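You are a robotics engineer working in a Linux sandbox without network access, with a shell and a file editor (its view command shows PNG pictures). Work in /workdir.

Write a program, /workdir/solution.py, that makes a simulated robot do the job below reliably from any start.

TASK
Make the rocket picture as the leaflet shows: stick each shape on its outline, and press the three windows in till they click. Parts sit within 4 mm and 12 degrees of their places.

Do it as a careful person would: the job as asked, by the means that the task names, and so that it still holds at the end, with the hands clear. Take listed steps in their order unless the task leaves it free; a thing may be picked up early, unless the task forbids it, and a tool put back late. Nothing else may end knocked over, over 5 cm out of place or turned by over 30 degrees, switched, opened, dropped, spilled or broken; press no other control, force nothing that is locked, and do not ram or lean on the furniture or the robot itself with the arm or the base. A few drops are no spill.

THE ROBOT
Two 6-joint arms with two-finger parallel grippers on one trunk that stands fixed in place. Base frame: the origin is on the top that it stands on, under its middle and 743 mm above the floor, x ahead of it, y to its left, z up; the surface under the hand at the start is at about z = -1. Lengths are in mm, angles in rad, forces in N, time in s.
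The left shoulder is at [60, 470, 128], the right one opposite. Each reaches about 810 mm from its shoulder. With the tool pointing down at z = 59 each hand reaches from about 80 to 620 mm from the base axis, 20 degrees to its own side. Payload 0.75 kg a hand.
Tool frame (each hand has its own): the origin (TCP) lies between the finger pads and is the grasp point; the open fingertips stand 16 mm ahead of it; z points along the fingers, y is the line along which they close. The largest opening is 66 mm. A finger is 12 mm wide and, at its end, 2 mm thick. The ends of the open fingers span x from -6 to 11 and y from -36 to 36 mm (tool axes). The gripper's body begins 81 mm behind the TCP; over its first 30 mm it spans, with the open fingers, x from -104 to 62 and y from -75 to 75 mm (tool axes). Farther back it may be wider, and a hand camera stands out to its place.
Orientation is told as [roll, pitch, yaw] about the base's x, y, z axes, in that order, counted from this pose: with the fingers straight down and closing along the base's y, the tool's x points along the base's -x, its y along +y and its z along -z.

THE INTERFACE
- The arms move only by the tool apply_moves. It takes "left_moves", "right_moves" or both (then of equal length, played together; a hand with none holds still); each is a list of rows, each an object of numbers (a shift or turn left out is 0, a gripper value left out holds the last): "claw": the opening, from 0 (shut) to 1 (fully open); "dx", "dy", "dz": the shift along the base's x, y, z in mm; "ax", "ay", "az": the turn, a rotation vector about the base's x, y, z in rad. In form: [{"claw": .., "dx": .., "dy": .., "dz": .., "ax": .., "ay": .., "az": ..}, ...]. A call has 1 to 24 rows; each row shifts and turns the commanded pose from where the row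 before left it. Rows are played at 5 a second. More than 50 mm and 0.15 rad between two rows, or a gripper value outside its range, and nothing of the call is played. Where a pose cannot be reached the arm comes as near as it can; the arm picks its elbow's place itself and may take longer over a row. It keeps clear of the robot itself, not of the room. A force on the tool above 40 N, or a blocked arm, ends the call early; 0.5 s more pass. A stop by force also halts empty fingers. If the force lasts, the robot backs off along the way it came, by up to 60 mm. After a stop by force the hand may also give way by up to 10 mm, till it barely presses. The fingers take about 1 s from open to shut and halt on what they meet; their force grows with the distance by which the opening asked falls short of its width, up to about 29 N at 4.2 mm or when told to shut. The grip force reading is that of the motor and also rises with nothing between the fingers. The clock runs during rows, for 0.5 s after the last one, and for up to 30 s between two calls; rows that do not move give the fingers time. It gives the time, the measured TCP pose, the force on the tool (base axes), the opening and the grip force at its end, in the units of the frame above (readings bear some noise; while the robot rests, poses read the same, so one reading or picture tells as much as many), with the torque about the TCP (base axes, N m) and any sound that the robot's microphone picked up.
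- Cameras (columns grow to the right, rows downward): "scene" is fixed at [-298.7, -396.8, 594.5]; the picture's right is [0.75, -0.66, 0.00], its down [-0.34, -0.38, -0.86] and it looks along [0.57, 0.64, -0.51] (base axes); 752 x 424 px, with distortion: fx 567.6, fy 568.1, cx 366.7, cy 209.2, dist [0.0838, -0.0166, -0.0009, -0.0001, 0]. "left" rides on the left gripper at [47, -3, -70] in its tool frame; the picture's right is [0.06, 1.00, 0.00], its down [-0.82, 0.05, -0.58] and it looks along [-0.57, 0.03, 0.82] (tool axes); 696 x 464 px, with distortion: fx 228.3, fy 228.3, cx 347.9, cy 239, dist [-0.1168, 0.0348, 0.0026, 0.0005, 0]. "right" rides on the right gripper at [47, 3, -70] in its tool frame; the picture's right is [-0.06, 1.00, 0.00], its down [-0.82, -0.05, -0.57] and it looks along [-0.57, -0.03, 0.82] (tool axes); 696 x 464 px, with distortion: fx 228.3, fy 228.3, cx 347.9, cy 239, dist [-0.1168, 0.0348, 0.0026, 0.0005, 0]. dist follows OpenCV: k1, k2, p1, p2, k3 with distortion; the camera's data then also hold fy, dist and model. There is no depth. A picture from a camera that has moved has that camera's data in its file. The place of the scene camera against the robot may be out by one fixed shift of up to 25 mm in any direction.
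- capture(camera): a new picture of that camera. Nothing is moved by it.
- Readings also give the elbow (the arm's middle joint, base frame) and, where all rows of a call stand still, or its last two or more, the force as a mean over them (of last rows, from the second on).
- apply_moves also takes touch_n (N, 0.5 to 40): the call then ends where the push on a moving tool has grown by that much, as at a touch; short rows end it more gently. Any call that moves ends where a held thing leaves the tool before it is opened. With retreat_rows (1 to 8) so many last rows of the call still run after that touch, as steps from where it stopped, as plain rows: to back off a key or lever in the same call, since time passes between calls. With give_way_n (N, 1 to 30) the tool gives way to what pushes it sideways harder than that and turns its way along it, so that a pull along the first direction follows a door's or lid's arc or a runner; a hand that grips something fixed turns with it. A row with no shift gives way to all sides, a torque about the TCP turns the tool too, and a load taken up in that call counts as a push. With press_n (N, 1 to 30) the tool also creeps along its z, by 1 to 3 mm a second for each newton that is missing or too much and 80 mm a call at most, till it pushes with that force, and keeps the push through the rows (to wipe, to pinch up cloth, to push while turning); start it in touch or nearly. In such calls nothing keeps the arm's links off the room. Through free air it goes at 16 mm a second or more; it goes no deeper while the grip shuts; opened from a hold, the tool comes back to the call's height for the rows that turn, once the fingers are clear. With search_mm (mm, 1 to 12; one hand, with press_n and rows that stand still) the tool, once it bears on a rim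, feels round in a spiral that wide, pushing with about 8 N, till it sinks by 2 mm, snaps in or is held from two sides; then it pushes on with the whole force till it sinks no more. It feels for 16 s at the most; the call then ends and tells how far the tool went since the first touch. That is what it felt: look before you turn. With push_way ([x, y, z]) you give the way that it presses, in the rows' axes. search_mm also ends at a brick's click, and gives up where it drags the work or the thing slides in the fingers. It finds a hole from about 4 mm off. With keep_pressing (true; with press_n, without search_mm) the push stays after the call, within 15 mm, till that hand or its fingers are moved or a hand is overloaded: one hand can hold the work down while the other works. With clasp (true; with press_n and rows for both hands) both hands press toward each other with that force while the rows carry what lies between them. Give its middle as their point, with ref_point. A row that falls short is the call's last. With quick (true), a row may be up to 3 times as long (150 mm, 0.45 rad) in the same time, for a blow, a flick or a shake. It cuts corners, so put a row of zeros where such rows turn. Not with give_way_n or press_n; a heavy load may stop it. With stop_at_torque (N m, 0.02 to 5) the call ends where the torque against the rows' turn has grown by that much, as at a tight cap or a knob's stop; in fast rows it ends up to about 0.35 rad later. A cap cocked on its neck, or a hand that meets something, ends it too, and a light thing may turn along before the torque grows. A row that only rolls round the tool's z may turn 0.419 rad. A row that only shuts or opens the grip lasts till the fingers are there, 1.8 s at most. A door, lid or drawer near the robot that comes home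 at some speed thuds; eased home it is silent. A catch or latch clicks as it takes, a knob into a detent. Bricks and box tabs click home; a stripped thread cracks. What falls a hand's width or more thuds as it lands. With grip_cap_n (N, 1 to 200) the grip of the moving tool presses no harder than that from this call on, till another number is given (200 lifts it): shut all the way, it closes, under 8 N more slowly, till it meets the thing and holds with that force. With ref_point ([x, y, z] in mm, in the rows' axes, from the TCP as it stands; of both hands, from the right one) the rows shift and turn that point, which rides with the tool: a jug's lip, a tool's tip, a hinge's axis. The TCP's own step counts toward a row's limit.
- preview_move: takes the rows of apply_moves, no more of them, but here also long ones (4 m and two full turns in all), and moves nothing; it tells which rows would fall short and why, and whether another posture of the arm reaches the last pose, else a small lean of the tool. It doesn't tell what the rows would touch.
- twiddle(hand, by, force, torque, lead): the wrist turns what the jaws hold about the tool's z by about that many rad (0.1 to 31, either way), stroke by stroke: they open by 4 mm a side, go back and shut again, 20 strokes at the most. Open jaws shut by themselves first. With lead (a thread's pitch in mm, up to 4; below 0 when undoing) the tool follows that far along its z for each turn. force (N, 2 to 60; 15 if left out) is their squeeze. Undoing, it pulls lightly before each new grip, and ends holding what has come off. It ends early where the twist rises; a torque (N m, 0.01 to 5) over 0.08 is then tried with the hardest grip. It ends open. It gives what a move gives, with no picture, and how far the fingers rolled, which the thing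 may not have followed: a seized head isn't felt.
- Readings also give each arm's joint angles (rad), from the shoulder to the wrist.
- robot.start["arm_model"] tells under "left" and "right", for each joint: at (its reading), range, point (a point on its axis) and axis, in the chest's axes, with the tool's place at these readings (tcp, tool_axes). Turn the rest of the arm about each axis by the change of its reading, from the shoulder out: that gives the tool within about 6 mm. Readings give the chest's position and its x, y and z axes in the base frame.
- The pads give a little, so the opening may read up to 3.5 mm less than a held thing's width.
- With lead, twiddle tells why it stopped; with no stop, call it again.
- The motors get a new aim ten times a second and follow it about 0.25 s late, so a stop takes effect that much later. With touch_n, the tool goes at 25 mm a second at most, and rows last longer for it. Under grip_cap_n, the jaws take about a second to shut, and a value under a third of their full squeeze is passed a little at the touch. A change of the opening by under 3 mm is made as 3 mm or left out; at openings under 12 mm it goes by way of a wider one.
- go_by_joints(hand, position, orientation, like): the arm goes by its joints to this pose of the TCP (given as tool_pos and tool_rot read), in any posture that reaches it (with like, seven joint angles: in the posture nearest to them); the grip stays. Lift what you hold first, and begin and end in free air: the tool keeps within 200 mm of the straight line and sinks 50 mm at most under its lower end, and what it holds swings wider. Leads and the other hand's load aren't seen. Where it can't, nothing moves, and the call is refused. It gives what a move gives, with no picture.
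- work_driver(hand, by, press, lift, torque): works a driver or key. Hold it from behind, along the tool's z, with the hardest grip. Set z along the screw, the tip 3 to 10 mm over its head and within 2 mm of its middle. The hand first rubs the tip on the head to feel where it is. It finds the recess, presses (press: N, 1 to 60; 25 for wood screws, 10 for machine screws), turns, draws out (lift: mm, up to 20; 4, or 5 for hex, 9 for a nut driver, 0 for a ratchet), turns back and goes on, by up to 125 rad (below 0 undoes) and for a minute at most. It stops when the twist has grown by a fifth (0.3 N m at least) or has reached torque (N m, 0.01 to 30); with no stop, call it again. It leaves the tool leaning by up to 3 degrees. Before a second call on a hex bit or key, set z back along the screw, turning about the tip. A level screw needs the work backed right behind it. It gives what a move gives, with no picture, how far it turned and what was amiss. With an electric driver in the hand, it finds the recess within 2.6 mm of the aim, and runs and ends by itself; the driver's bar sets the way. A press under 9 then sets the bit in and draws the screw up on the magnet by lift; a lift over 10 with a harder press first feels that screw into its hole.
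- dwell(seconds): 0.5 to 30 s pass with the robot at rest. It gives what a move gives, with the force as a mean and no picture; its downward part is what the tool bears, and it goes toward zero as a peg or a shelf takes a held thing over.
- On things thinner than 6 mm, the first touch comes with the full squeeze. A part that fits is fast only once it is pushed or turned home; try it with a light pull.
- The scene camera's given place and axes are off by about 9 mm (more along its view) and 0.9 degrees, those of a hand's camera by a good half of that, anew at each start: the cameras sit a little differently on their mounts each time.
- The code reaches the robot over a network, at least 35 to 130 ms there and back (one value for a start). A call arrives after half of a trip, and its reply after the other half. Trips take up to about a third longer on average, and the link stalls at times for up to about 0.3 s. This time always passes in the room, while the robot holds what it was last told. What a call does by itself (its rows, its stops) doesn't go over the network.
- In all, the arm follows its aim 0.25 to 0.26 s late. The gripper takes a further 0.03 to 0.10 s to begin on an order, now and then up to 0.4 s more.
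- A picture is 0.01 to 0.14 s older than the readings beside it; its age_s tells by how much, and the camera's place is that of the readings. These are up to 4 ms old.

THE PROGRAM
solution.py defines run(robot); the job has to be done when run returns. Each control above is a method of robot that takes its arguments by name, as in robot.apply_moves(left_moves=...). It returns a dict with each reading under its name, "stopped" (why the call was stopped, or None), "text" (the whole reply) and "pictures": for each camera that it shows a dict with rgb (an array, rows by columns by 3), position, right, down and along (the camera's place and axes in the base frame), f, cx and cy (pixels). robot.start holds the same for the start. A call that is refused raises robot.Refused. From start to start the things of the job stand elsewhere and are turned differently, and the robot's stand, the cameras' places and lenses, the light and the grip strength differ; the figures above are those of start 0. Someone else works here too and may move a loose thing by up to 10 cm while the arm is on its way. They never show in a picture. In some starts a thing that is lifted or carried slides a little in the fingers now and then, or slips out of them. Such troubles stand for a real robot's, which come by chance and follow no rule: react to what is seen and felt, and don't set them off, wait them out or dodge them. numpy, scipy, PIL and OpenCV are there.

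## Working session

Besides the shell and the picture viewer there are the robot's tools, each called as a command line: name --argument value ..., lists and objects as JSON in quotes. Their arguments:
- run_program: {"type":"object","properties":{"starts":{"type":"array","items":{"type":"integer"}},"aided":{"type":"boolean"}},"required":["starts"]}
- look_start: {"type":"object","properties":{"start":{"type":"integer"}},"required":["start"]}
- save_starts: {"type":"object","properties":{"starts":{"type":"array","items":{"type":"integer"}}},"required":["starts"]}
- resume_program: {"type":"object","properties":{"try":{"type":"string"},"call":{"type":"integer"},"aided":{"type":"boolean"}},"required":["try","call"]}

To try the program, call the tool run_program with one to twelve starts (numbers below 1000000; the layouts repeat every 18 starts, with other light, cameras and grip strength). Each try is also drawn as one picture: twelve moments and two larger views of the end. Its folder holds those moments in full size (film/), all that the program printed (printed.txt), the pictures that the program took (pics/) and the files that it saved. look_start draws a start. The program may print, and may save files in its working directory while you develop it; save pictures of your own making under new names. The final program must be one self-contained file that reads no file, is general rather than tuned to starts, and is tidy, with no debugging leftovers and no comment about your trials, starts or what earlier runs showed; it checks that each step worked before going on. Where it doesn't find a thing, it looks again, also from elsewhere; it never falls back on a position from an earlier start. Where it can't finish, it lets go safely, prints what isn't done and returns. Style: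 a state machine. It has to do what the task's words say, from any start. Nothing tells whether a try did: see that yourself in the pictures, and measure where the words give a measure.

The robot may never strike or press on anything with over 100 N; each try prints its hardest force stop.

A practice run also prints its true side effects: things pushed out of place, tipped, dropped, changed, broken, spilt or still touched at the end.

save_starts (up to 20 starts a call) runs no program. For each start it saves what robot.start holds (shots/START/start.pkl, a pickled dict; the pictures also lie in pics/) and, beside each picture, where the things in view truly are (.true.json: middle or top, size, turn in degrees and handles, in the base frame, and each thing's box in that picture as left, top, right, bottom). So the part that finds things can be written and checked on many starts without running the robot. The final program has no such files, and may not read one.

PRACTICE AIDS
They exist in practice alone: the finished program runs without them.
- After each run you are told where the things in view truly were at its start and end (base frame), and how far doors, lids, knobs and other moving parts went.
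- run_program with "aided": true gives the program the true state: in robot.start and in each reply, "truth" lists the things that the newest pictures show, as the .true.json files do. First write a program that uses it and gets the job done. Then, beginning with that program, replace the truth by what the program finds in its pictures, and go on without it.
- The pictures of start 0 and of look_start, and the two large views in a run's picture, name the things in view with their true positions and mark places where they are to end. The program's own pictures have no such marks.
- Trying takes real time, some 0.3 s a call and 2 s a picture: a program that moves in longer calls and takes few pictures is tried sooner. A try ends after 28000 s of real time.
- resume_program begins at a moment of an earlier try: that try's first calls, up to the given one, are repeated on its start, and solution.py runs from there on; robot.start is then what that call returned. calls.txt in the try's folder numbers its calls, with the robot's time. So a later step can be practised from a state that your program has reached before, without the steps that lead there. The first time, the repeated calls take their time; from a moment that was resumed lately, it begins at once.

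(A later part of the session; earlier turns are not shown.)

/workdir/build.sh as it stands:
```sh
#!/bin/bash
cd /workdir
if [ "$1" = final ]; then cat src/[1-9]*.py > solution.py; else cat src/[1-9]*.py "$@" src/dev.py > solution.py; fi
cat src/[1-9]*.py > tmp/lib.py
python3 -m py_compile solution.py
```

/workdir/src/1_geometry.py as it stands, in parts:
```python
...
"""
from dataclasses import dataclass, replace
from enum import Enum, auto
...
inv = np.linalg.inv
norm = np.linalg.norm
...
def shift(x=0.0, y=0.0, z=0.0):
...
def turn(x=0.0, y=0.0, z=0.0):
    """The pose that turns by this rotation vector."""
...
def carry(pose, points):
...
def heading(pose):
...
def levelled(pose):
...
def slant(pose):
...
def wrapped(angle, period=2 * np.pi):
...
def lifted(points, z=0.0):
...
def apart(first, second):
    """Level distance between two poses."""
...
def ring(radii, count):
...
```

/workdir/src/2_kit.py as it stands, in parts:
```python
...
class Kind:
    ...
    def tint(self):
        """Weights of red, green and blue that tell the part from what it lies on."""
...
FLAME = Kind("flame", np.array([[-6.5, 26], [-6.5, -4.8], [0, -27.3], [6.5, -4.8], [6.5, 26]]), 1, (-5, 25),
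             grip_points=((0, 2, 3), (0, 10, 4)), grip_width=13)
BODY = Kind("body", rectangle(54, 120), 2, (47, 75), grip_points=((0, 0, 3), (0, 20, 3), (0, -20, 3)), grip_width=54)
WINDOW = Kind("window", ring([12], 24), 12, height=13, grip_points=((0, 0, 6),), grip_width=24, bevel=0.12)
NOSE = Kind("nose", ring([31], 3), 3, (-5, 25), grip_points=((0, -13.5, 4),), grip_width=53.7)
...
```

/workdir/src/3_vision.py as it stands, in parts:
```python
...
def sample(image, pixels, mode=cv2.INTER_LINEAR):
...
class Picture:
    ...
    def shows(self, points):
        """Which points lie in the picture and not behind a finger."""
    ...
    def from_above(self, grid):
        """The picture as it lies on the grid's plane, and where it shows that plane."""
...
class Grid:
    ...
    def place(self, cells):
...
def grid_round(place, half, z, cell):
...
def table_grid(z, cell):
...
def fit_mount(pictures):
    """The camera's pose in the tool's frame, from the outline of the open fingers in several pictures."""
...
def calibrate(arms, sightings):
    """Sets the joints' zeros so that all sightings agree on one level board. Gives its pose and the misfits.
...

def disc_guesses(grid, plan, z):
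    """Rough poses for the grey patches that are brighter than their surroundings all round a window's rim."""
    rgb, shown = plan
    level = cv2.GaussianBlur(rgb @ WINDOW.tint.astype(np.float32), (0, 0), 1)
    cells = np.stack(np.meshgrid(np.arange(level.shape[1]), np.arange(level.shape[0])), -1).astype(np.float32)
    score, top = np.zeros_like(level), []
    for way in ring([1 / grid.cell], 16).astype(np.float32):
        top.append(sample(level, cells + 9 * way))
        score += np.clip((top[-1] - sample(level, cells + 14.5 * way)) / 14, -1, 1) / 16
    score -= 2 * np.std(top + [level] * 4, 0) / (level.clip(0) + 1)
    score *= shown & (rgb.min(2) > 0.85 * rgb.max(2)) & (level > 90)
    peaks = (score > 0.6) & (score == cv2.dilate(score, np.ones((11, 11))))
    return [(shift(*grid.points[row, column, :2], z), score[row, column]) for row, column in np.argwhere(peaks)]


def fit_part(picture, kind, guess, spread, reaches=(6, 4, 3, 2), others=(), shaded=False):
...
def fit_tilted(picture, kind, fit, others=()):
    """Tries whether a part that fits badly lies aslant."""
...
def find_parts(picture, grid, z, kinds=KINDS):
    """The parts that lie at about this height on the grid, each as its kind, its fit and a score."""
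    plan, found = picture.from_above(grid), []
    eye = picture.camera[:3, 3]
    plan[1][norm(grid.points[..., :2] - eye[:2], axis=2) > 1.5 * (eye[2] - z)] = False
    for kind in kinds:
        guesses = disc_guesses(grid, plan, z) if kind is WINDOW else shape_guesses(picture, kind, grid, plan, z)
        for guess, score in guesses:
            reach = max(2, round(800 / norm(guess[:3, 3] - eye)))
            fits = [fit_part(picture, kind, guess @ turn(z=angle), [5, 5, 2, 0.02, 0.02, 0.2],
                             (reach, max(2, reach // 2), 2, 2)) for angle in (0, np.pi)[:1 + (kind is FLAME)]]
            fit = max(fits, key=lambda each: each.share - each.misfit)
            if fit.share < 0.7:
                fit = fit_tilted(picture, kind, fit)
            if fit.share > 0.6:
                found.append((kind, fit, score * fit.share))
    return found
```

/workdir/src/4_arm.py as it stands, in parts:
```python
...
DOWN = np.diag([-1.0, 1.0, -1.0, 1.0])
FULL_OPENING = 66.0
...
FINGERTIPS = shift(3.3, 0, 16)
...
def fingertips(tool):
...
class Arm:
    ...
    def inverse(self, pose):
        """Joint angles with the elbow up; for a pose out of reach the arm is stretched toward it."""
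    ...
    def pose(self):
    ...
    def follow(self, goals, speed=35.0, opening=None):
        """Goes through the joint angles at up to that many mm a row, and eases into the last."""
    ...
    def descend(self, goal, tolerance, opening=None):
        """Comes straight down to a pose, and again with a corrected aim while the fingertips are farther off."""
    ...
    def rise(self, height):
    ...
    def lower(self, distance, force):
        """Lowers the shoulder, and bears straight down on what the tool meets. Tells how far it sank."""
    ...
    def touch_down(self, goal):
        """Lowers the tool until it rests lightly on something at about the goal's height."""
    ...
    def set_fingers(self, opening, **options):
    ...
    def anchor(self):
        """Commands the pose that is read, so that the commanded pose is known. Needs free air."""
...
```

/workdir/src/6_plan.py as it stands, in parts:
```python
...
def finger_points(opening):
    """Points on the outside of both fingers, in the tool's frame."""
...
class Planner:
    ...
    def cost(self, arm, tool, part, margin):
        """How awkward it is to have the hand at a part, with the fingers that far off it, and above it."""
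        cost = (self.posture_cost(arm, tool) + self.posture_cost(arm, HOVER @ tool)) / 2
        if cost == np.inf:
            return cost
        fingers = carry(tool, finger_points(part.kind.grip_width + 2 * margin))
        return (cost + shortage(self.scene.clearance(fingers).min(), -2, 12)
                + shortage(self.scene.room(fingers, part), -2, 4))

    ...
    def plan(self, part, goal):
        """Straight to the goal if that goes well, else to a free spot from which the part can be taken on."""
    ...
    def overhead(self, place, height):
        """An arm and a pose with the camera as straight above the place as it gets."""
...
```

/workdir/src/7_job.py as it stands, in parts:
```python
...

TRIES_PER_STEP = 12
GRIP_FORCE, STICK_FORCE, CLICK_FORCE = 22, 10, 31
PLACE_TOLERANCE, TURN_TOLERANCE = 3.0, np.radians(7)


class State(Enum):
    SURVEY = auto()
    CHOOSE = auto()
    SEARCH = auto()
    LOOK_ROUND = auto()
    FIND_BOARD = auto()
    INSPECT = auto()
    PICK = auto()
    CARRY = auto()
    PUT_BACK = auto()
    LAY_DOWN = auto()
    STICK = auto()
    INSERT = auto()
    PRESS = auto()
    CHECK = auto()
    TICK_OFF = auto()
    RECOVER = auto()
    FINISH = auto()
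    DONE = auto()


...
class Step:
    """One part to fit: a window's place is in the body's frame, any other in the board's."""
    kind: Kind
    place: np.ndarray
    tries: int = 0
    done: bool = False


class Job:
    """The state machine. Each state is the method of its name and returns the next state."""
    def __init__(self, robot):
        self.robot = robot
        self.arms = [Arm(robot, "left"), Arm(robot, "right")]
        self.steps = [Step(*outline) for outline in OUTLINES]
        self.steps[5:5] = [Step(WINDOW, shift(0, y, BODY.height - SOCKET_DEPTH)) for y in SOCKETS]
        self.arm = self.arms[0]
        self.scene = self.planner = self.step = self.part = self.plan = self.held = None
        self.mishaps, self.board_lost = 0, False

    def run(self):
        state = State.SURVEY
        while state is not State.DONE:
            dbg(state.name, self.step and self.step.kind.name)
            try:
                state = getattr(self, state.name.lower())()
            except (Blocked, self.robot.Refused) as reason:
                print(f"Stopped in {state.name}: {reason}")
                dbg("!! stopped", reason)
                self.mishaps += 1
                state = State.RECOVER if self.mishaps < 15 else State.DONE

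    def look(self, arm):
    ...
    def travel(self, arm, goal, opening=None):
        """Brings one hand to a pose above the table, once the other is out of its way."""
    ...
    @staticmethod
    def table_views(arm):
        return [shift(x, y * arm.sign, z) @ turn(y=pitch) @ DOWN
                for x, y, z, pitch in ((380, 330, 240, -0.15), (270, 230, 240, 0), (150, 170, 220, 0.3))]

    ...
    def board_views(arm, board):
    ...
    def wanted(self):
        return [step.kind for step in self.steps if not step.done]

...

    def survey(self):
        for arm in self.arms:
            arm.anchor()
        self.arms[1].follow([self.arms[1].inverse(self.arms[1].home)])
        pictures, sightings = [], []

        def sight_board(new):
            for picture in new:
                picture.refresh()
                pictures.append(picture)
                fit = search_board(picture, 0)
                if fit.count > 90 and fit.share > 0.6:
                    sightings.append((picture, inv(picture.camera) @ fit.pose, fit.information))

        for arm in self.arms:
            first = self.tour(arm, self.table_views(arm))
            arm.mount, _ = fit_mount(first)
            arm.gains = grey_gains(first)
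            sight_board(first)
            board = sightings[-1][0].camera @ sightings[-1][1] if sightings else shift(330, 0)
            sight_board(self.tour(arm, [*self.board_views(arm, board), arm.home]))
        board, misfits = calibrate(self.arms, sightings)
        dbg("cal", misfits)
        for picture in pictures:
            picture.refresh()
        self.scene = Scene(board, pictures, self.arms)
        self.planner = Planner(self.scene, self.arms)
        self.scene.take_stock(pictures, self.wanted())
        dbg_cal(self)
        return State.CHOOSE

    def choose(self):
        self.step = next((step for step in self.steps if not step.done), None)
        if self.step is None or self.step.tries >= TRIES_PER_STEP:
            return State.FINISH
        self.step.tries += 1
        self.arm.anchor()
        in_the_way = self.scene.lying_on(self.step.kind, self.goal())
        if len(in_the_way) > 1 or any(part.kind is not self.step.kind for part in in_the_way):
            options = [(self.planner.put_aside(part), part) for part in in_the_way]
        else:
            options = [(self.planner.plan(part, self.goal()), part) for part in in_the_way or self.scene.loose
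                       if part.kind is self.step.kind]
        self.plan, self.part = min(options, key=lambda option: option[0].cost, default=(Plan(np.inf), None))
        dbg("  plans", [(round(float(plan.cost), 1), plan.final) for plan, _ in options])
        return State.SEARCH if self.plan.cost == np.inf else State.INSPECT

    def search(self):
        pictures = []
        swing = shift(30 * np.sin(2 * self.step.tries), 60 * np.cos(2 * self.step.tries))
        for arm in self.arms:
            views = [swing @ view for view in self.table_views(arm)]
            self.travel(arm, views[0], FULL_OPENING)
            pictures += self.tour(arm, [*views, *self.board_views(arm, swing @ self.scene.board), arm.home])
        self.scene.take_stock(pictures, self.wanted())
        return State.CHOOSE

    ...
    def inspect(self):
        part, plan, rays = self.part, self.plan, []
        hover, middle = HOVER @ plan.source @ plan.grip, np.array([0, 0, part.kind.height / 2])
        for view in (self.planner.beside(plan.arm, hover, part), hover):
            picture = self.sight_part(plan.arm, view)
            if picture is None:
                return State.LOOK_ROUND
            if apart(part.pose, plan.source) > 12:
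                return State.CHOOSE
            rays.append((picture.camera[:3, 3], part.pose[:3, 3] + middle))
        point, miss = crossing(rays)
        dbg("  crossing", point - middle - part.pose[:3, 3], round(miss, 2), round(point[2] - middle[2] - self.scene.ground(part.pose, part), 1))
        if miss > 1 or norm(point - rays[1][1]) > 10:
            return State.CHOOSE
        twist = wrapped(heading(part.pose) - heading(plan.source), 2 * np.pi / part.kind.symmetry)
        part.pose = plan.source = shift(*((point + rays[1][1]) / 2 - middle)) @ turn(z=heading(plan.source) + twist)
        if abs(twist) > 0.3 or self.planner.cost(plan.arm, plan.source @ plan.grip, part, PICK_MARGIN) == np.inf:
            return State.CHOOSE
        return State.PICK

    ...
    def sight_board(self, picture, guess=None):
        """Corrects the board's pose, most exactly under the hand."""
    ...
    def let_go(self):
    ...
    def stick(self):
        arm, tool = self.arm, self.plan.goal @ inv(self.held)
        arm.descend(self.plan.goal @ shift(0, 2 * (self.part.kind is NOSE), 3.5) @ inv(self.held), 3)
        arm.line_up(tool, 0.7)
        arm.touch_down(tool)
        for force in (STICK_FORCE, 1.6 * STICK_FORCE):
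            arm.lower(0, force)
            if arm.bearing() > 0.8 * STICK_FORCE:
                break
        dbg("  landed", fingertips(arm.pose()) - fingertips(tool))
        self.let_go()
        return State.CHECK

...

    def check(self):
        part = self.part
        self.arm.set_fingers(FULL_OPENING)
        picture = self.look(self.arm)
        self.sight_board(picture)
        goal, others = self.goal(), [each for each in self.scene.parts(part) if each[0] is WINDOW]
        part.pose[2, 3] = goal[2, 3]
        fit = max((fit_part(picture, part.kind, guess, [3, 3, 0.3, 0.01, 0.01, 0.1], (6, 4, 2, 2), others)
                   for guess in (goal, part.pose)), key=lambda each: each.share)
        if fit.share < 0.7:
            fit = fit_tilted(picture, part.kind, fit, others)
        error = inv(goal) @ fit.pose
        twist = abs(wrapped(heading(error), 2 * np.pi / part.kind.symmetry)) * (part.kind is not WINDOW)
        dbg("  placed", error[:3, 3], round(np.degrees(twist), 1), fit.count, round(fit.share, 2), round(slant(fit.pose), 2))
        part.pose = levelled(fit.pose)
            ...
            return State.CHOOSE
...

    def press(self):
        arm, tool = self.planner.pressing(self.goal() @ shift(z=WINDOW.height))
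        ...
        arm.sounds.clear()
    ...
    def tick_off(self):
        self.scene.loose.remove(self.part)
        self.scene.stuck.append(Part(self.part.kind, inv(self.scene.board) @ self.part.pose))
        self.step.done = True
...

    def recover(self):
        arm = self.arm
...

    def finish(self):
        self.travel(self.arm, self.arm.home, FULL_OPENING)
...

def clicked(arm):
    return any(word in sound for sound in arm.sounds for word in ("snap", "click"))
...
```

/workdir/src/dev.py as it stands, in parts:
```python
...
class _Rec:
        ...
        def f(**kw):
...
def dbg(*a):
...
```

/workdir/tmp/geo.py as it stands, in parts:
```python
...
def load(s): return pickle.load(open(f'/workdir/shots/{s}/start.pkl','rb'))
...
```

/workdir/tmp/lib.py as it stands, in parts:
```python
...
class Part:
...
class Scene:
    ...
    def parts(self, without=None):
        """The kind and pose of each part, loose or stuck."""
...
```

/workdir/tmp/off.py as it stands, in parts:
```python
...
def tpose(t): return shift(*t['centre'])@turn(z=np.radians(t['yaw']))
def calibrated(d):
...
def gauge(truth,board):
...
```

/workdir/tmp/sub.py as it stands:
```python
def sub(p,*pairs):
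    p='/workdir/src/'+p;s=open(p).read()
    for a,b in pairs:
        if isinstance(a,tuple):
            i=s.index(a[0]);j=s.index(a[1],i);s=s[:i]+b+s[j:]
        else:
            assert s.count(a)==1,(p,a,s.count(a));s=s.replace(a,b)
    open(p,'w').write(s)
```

```bash
cd /workdir/tmp && cat > mkd.py <<'E'
from off import *
# data set: pictures with the loose parts' true poses (gauge of the calibrated board)
D=[]
for d in sys.argv[1:]:
    log=pickle.load(open(d+'/log.pkl','rb'))
    arms,pics,truth,board=calibrated(d);G=gauge(log[0]['r']['truth'],board)
    for p in pics:
        if p.opening<60: continue
        T=log[p.data['n']]['r']['truth'];W=[G@tpose(t)@shift(z=-6.5) for t in T if t['name'][0]=='w']
        near=[w for w in W if w[2,3]<board[2,3] and apart(w,p.camera)<1.4*(p.camera[2,3]-w[2,3]) and p.shows(carry(w,lifted(ring([16],8),13))).all()]
        if not near: continue
        z=board[2,3]-4.8;far=p.camera[2,3]>230
        g=table_grid(z+13,2) if far else grid_round(p.tool[:2,3],150,z+13,1.5)
        rgb,sh=p.from_above(g);eye=p.camera[:3,3];sh[norm(g.points[...,:2]-eye[:2],axis=2)>1.5*(eye[2]-z)]=False
        near=[w for w in near if far or abs(w[:2,3]-p.tool[:2,3]).max()<135]
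        D.append((d[-2:],p.data['n'],g.low,g.cell,rgb.astype(np.float16),sh,[w[:2,3] for w in near],[w[:2,3] for w in W],board))
pickle.dump(D,open('disc.pkl','wb'));print(len(D))
E
timeout 300 python3 mkd.py ../runs/017_* ../runs/016_* ../runs/008_start{26,28,32,33,34,35,36}; cat > d5.py <<'E'
from off import *
D=pickle.load(open('disc.pkl','rb'))
def old(rgb,shown,cell):
    level = cv2.GaussianBlur(rgb @ WINDOW.tint.astype(np.float32), (0, 0), 1)
    cells = np.stack(np.meshgrid(np.arange(level.shape[1]), np.arange(level.shape[0])), -1).astype(np.float32)
    score, top = np.zeros_like(level), []
    for way in ring([1 / cell], 16).astype(np.float32):
        top.append(sample(level, cells + 9 * way))
        score += np.clip((top[-1] - sample(level, cells + 14.5 * way)) / 14, -1, 1) / 16
    score -= 2 * np.std(top + [level] * 4, 0) / (level.clip(0) + 1)
    return score*(shown & (rgb.min(2) > 0.85 * rgb.max(2)) & (level > 90))
def new(rgb,shown,cell,a=.1,b=.045,u=2,lo=70):
    logs = np.log(cv2.GaussianBlur(rgb, (0, 0), 1) + 5)
    levels = (logs @ np.array([[1 / a, 0, 0], [1 / b, -2 / b, 1 / b]], np.float32).T)
    cells = np.stack(np.meshgrid(np.arange(rgb.shape[1]), np.arange(rgb.shape[0])), -1).astype(np.float32)
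    score, top = 0, [levels[...,0]]*4
    for way in ring([1 / cell], 16).astype(np.float32):
        inner=sample(levels, cells + 9 * way);top.append(inner[...,0]);d=inner - sample(levels, cells + 14.5 * way)
        score += np.clip(np.maximum(d[...,0],d[...,1]), -1, 1) / 16
    score -= u*a * np.std(top, 0)
    return score*(shown & (rgb.min(2) > 0.82 * rgb.max(2)) & (rgb.min(2) > lo))
def ev(f):
    S=[];F=[]
    for d,n,low,cell,rgb,sh,near,W,b in D:
        s=f(rgb.astype(np.float32),sh,cell).astype(np.float32);pk=np.argwhere((s>.3)&(s==cv2.dilate(s,np.ones((11,11)))));P=low+pk[:,::-1]*cell;v=s[pk[:,0],pk[:,1]]
        for w in near: S.append((max([0,*v[norm(P-w,axis=1)<9]]),d,n,cell))
        F+=[x for x,q in zip(v,P) if min(norm(q-w) for w in W)>14 and q[0]<b[0,3]+150 and q[1]>b[1,3]-330]
    s=np.array([x[0] for x in S]);F=np.array(F)
    print(len(s),[(t,int((s<t).sum()),int((F>t).sum())) for t in(.5,.6,.7,.8)],[(round(float(x[0]),2),*x[1:3]) for x in sorted(S)[:8]])
ev(old);ev(new);ev(lambda *x:new(*x,u=1.2));ev(lambda *x:new(*x,b=.065))
E
timeout 280 python3 d5.py
```

```text
280
346 [(0.5, 9, 530), (0.6, 27, 114), (0.7, 37, 9), (0.8, 54, 2)] [(0.0, '19', 76), (0.0, '19', 127), (0.0, '25', 38), (0.44, '19', 223), (0.45, '19', 229), (0.48, '25', 194), (0.48, '25', 180), (0.49, '25', 229)]
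346 [(0.5, 0, 1287), (0.6, 0, 337), (0.7, 0, 95), (0.8, 9, 16)] [(0.73, '19', 9), (0.77, '35', 9), (0.77, '20', 234), (0.77, '18', 31), (0.79, '25', 9), (0.79, '35', 9), (0.79, '34', 9), (0.79, '25', 9)]
346 [(0.5, 0, 2752), (0.6, 0, 985), (0.7, 0, 166), (0.8, 3, 66)] [(0.76, '19', 9), (0.79, '20', 234), (0.8, '18', 31), (0.8, '35', 9), (0.81, '25', 9), (0.81, '35', 9), (0.82, '34', 9), (0.83, '20', 106)]
346 [(0.5, 0, 1048), (0.6, 0, 228), (0.7, 16, 56), (0.8, 62, 5)] [(0.61, '19', 9), (0.65, '25', 9), (0.66, '20', 106), (0.66, '35', 9), (0.66, '20', 234), (0.67, '20', 202), (0.67, '25', 38), (0.67, '20', 183)]
```

```bash
cd /workdir/tmp && python3 - <<'E'
from sub import sub
sub('3_vision.py',
(('def disc_guesses','    return [(shift(*grid.points'),'''def disc_guesses(grid, plan, z):
    """Rough poses for the grey patches that are brighter or pinker than the ground all round a window's rim."""
    rgb, shown = plan
    levels = np.log(cv2.GaussianBlur(rgb, (0, 0), 1) + 5) @ np.array([[10, 22], [0, -44], [0, 22]], np.float32)
    cells = np.stack(np.meshgrid(np.arange(rgb.shape[1]), np.arange(rgb.shape[0])), -1).astype(np.float32)
    score, top = 0, [levels[..., 0]] * 4
    for way in ring([1 / grid.cell], 16).astype(np.float32):
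        inner, outer = sample(levels, cells + 9 * way), sample(levels, cells + 14.5 * way)
        top.append(inner[..., 0])
        score += np.clip(np.maximum(*cv2.split(inner - outer)), -1, 1) / 16
    score = (score - 0.2 * np.std(top, 0)) * (shown & (rgb.min(2) > np.maximum(0.82 * rgb.max(2), 70)))
    peaks = (score > 0.72) & (score == cv2.dilate(score, np.ones((11, 11))))
'''),
('''                             (reach, max(2, reach // 2), 2, 2)) for angle in (0, np.pi)[:1 + (kind is FLAME)]]
''','''                             (reach, max(2, reach // 2), 2, 2), shaded=shaded)
                    for angle in (0, np.pi)[:1 + (kind is FLAME)] for shaded in (False, True)[:1 + (kind is WINDOW)]]
'''))
sub('6_plan.py',
('''        fingers = carry(tool, finger_points(part.kind.grip_width + 2 * margin))
''','''        fingers = carry(tool, np.vstack([finger_points(part.kind.grip_width + gap) for gap in (0, 2 * margin)]))
'''))
sub('7_job.py',
('TRIES_PER_STEP = 12','TRIES_PER_STEP, MOST_SURVEYS, MOST_MISHAPS = 12, 4, 20'),
('PLACE_TOLERANCE, TURN_TOLERANCE = 3.0, np.radians(7)','PLACE_TOLERANCE, TURN_TOLERANCE = 3.0, np.radians(7)\nBLOOM = 0.8  # Bright edges spread in a picture, so that a part looks this much nearer than it is.'),
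('''    RECOVER = auto()
    FINISH = auto()
''','''    RECOVER = auto()
    REVIEW = auto()
    WITHDRAW = auto()
'''),
('''    done: bool = False
''','''    part: Part = None
'''),
('self.mishaps, self.board_lost = 0, False','self.surveys, self.mishaps, self.board_lost = 0, 0, False'),
('''State.RECOVER if self.mishaps < 15 else State.DONE
''','''State.RECOVER if self.mishaps < MOST_MISHAPS + 6 else State.DONE
        if self.held is not None:
            with suppress(Blocked, self.robot.Refused):
                self.arm.set_fingers(FULL_OPENING)
        if self.wanted():
            print("Not done:", ", ".join(kind.name for kind in self.wanted()))
'''),
('''    def table_views(arm):
        return [shift(x, y * arm.sign, z) @''','''    def table_views(arm, swing):
        return [swing @ shift(x, y * arm.sign, z) @'''),
('for step in self.steps if not step.done]','for step in self.steps if step.part is None]'),
(('    def survey','        pictures, sightings'),'''    def survey(self):
        """Looks over the table with each hand, calibrates the arms on the board, and finds the parts."""
        if self.surveys >= MOST_SURVEYS:
            return State.DONE
        swing = shift(-12 * self.surveys, 45 * np.sin(2 * self.surveys))
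        self.surveys += 1
        for arm in self.arms:
            arm.anchor()
        self.arm = self.arms[1]
        self.arm.follow([self.arm.inverse(self.arm.home)])
'''),
('''self.table_views(arm))
            arm.mount, _ = fit_mount(first)
''','''self.table_views(arm, swing))
            mount, share = fit_mount(first)
            dbg("mount", share)
            if share < 0.5 and self.surveys < MOST_SURVEYS:
                return State.SURVEY
            arm.mount = mount
'''),
('''self.board_views(arm, board), arm.home]))
        board, misfits = calibrate(self.arms, sightings)
        dbg("cal", misfits)
''','''self.board_views(arm, swing @ board), arm.home]))
        if any(sum(picture.arm is arm for picture, _, _ in sightings) < 2 for arm in self.arms):
            return State.SURVEY
        board, misfits = calibrate(self.arms, sightings)
        dbg("cal", misfits)
        if np.median(misfits) > 6:
            return State.SURVEY
'''),
('''if not step.done), None)
        if self.step is None or self.step.tries >= TRIES_PER_STEP:
            return State.FINISH
''','''if step.part is None), None)
        if self.mishaps >= MOST_MISHAPS or self.step is not None and self.step.tries >= TRIES_PER_STEP:
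            return State.WITHDRAW
        if self.step is None:
            return State.REVIEW
'''),
('[swing @ view for view in self.table_views(arm)]','self.table_views(arm, swing)'),
('''        part.pose = plan.source = shift(*((point + rays[1][1]) / 2 - middle)) @''','''        eye, by_size = rays[1]
        point = (point + by_size) / 2 + BLOOM * (by_size - eye) / (eye - by_size)[2]
        part.pose = plan.source = shift(*(point - middle)) @'''),
('2 * (self.part.kind is NOSE), 3.5)','2 * (self.part.kind is NOSE), 4.5)'),
(('    def check','    def press'),'''    def sight_placed(self, picture):
        """Finds the part on its place. Gives the fit, and its error as a share of the tolerance."""
        part, goal = self.part, self.goal()
        others = [(kind, pose) for kind, pose in self.scene.parts(self.step.part or part) if kind is WINDOW]
        fit = max((fit_part(picture, part.kind, guess, [3, 3, 0.3, 0.01, 0.01, 0.1], (6, 4, 2, 2), others, shaded)
                   for guess in (goal, shift(z=goal[2, 3] - part.pose[2, 3]) @ part.pose) for shaded in (False, True)),
                  key=lambda each: each.count)
        if fit.share < 0.6:
            fit = fit_tilted(picture, part.kind, fit, others)
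        error = inv(goal) @ fit.pose
        twist = abs(wrapped(heading(error), 2 * np.pi / part.kind.symmetry)) * (part.kind is not WINDOW)
        dbg("  placed", error[:3, 3], round(np.degrees(twist), 1), fit.count, round(fit.share, 2), round(slant(fit.pose), 2))
        return fit, max(norm(error[:3, 3]) / PLACE_TOLERANCE, twist / TURN_TOLERANCE) if fit.share > 0.45 else np.inf

    def check(self):
        """Looks whether the part lies on its place; if not, it is taken up again."""
        self.arm.set_fingers(FULL_OPENING)
        picture = self.look(self.arm)
        self.sight_board(picture)
        fit, error = self.sight_placed(picture)
        if error == np.inf:
            self.travel(*self.planner.overhead(self.goal(), 170), FULL_OPENING)
            picture = self.look(self.arm)
            self.sight_board(picture)
            fit, error = self.sight_placed(picture)
        self.part.pose = levelled(fit.pose)
        if error > 1:
            return State.CHOOSE
        return State.PRESS if self.part.kind is WINDOW else State.TICK_OFF

'''),
(('        self.scene.stuck.append','    def recover'),'''        self.step.part = Part(self.part.kind, inv(self.scene.board) @ self.part.pose)
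        self.scene.stuck.append(self.step.part)
        return State.CHOOSE

'''),
(('    def finish','def clicked'),'''    def review(self):
        return State.WITHDRAW

    def withdraw(self):
        self.travel(self.arm, self.arm.home, FULL_OPENING)
        return State.DONE


'''))
sub('1_geometry.py',('from dataclasses','from contextlib import suppress\nfrom dataclasses'))
E
cat > e8.py <<'E'
_N=[0]
def _stick(self):
    arm, tool = self.arm, self.plan.goal @ inv(self.held)
    arm.descend(self.plan.goal @ shift(0, 0, 4) @ inv(self.held), 3)
    k=_N[0];_N[0]+=1;d=fingertips(arm.pose())[2] - fingertips(tool)[2]
    if k==0: arm.lower(d-2,.01)
    if k==1: arm.lower(d,.01);arm.lower(0,1)
    if k==2: arm.lower(d,2);arm.lower(0,3)
    if k==3: arm.touch_down(tool);arm.lower(0,10)
    self.let_go();arm.set_fingers(66)
    def tr(tag):
        T=self.robot.capture(camera=arm.side)['truth'];print(k,tag,[(t['name'][:3],*t['centre'],t['yaw']) for t in T if t['name'][:3]=='pic' or t['name'][0]=='f' and norm(np.array(t['centre'][:2])-self.part.pose[:2,3])<18])
    tr('before')
    g=self.plan.goal;side=[-1,1,-1,1][k];t=g@shift(side*14,-6,3)@turn(z=heading(self.plan.grip@DOWN))@DOWN@inv(FINGERTIPS)
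    arm.set_fingers(0);arm.descend(t,3);w=g[:3,0]*-side
    arm.follow([arm.inverse(shift(*(w*9))@t)],2);arm.follow([arm.inverse(shift(*(w*3))@t)],2);arm.rise(38);arm.set_fingers(66);tr('after')
    self.sight_board(self.look(arm))
    return State.TICK_OFF if k<3 else State.DONE
Job.stick=_stick
E
cd ..; ./build.sh tmp/e8.py
```

```text
(no output)
```

run_program --starts '[21,23]' --aided true

```text
start 21: the program ran to its end; ended at 321 s after 145 calls; force stops 0; side effects: none; picture: runs/018_start21/film.png
truly, at the start (base frame, mm): picture board middle [253.0, 139.0, 2.0], turned -78.0 degrees; rocket body middle [283.0, 344.0, 5.0], turned -54.0 degrees; nose cone middle [355.0, -114.0, 5.0], turned 36.0 degrees; flame shape middle [285.0, 435.0, 5.0], turned 83.0 degrees; flame shape middle [147.0, 352.0, 5.0], turned 149.0 degrees; flame shape middle [150.0, -30.0, 5.0], turned 26.0 degrees; flame shape middle [19.0, 141.0, 3.0], turned 123.0 degrees; star shape middle [222.0, -224.0, 3.0], turned -77.0 degrees; star shape middle [39.0, 309.0, 3.0], turned -102.0 degrees; star shape middle [186.0, -147.0, 5.0], turned -118.0 degrees; star shape middle [197.0, 421.0, 5.0], turned 63.0 degrees; window disc middle [193.0, -8.0, 6.0], turned 161.0 degrees; window disc middle [387.0, -24.0, 6.0], turned -9.0 degrees; window disc middle [283.0, -15.0, 6.0], turned -172.0 degrees; leaflet middle [519.0, 230.0, 131.0], turned -78.0 degrees; letter tile middle [324.0, -258.0, 25.0], turned -78.0 degrees
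truly, at the end (base frame, mm): picture board middle [250.0, 134.0, 2.0], turned -78.0 degrees; rocket body middle [283.0, 344.0, 5.0], turned -54.0 degrees; nose cone middle [355.0, -114.0, 5.0], turned 36.0 degrees; flame shape middle [163.0, 156.0, 9.0], turned -104.0 degrees; flame shape middle [176.0, 80.0, 9.0], turned -51.0 degrees; flame shape middle [165.0, 130.0, 9.0], turned -87.0 degrees; flame shape middle [171.0, 105.0, 9.0], turned -70.0 degrees; star shape middle [222.0, -224.0, 3.0], turned -77.0 degrees; star shape middle [39.0, 309.0, 3.0], turned -102.0 degrees; star shape middle [186.0, -147.0, 5.0], turned -118.0 degrees; star shape middle [197.0, 421.0, 5.0], turned 63.0 degrees; window disc middle [193.0, -8.0, 6.0], turned 161.0 degrees; window disc middle [387.0, -24.0, 6.0], turned -9.0 degrees; window disc middle [283.0, -15.0, 6.0], turned -172.0 degrees; letter tile middle [349.0, -380.0, 25.0], turned -78.0 degrees; letter tile middle [266.0, -397.0, 25.0], turned -78.0 degrees
0 before [('pic', 253.0, 139.0, 2.0, -78.0), ('fla', 168.0, 135.0, 9.0, -88.0)]
0 after [('pic', 253.0, 136.0, 2.0, -78.0), ('fla', 168.0, 132.0, 9.0, -87.0)]
1 before [('pic', 253.0, 136.0, 2.0, -78.0), ('fla', 174.0, 106.0, 9.0, -69.0)]
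1 after [('pic', 253.0, 137.0, 2.0, -78.0), ('fla', 174.0, 108.0, 9.0, -70.0)]
2 before [('pic', 253.0, 138.0, 2.0, -78.0), ('fla', 166.0, 160.0, 9.0, -105.0)]
2 after [('pic', 251.0, 133.0, 2.0, -77.0), ('fla', 164.0, 154.0, 9.0, -104.0)]
3 before [('pic', 250.0, 134.0, 2.0, -78.0), ('fla', 176.0, 80.0, 9.0, -51.0)]
3 after [('pic', 250.0, 134.0, 2.0, -78.0), ('fla', 176.0, 80.0, 9.0, -51.0)]
Not done: flame, body, window, window, window, nose, pink star, green star, blue star, gold star
JUDGE 4/13 r209.9/24!! n273.3/6!! f1.8/1 f3.2/0 f0.7/0 f2.1/1 s285.7/1!! s234.5/24!! s214.3/32!! s220.6/3!! w138.6/4!! w191.2/4!! w152.8/4!!

start 23: the program ran to its end; ended at 298 s after 144 calls; force stops 0; side effects: none; picture: runs/018_start23/film.png
truly, at the start (base frame, mm): picture board middle [313.0, 52.0, -5.0], turned -83.0 degrees; rocket body middle [250.0, 334.0, -2.0], turned 2.0 degrees; nose cone middle [126.0, -156.0, -3.0], turned -173.0 degrees; flame shape middle [225.0, 190.0, -2.0], turned -15.0 degrees; flame shape middle [88.0, 35.0, -3.0], turned 124.0 degrees; flame shape middle [130.0, -277.0, -3.0], turned 121.0 degrees; flame shape middle [302.0, -97.0, -2.0], turned 56.0 degrees; star shape middle [367.0, -211.0, -2.0], turned 23.0 degrees; star shape middle [371.0, 224.0, -2.0], turned -28.0 degrees; star shape middle [278.0, -289.0, -2.0], turned -75.0 degrees; star shape middle [371.0, 348.0, -2.0], turned 65.0 degrees; window disc middle [354.0, -148.0, 0.0], turned 6.0 degrees; window disc middle [444.0, -142.0, 0.0], turned -93.0 degrees; window disc middle [272.0, -219.0, 0.0], turned 133.0 degrees; leaflet middle [580.0, 97.0, 124.0], turned -81.0 degrees; letter tile middle [353.0, -357.0, 19.0], turned -82.0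 degrees
truly, at the end (base frame, mm): picture board middle [312.0, 55.0, -5.0], turned -84.0 degrees; rocket body middle [250.0, 334.0, -2.0], turned 2.0 degrees; nose cone middle [126.0, -156.0, -3.0], turned -173.0 degrees; flame shape middle [225.0, 87.0, 2.0], turned -110.0 degrees; flame shape middle [236.0, 6.0, 2.0], turned -56.0 degrees; flame shape middle [229.0, 59.0, 2.0], turned -93.0 degrees; flame shape middle [228.0, 30.0, 2.0], turned -75.0 degrees; star shape middle [367.0, -211.0, -2.0], turned 23.0 degrees; star shape middle [371.0, 224.0, -2.0], turned -28.0 degrees; star shape middle [278.0, -289.0, -2.0], turned -75.0 degrees; star shape middle [371.0, 348.0, -2.0], turned 65.0 degrees; window disc middle [354.0, -148.0, 0.0], turned 6.0 degrees; window disc middle [444.0, -142.0, 0.0], turned -93.0 degrees; window disc middle [272.0, -219.0, 0.0], turned 133.0 degrees; letter tile middle [361.0, -418.0, 19.0], turned -82.0 degrees; letter tile middle [277.0, -429.0, 19.0], turned -82.0 degrees
0 before [('pic', 313.0, 52.0, -5.0, -83.0), ('fla', 229.0, 55.0, 2.0, -92.0)]
0 after [('pic', 313.0, 51.0, -5.0, -83.0), ('fla', 229.0, 54.0, 2.0, -92.0)]
1 before [('pic', 313.0, 51.0, -5.0, -83.0), ('fla', 229.0, 25.0, 2.0, -74.0)]
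1 after [('pic', 313.0, 55.0, -5.0, -83.0), ('fla', 229.0, 29.0, 2.0, -74.0)]
2 before [('pic', 313.0, 55.0, -5.0, -83.0), ('fla', 226.0, 87.0, 2.0, -110.0)]
2 after [('pic', 312.0, 53.0, -5.0, -83.0), ('fla', 225.0, 83.0, 2.0, -109.0)]
3 before [('pic', 313.0, 52.0, -5.0, -83.0), ('fla', 237.0, 3.0, 2.0, -56.0)]
3 after [('pic', 312.0, 55.0, -5.0, -84.0), ('fla', 236.0, 6.0, 2.0, -56.0)]
Not done: flame, body, window, window, window, nose, pink star, green star, blue star, gold star
JUDGE 4/13 r286.8/86!! n345.0/31!! f1.2/1 f1.5/1 f2.7/0 f2.9/0 s207.6/35!! s95.1/16!! s273.0/9!! s216.4/5!! w206.7/5!! w219.5/5!! w271.1/5!!
```

```bash
cd /workdir/tmp && python3 - <<'E'
from sub import sub
sub('7_job.py',
(('    def review','    def withdraw'),'''    def review(self):
        """Looks over the finished picture, and closer where in doubt. A shape that has shifted is done again."""
        doubtful = [step for step in self.steps if step.kind not in (BODY, WINDOW)]
        place, height = self.scene.board, 280
        while doubtful:
            self.travel(*self.planner.overhead(place, height), FULL_OPENING)
            picture, suspect = self.look(self.arm), doubtful[0]
            board_seen = self.sight_board(picture)
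            for self.step in doubtful[::-1]:
                self.part = Part(self.step.kind, self.scene.board @ self.step.part.pose)
                fit, error = self.sight_placed(picture)
                if error < 1.33:
                    doubtful.remove(self.step)
            if height < 200 and suspect in doubtful:
                doubtful.remove(suspect)
                if board_seen:
                    self.scene.stuck.remove(suspect.part)
                    self.scene.loose.append(Part(suspect.kind, levelled(fit.pose)))
                    suspect.part = None
                    return State.CHOOSE
            if doubtful:
                place, height = self.scene.board @ doubtful[0].place, 190
        return State.WITHDRAW

'''))
E
cd ..; ./build.sh
```

```text
(no output)
```

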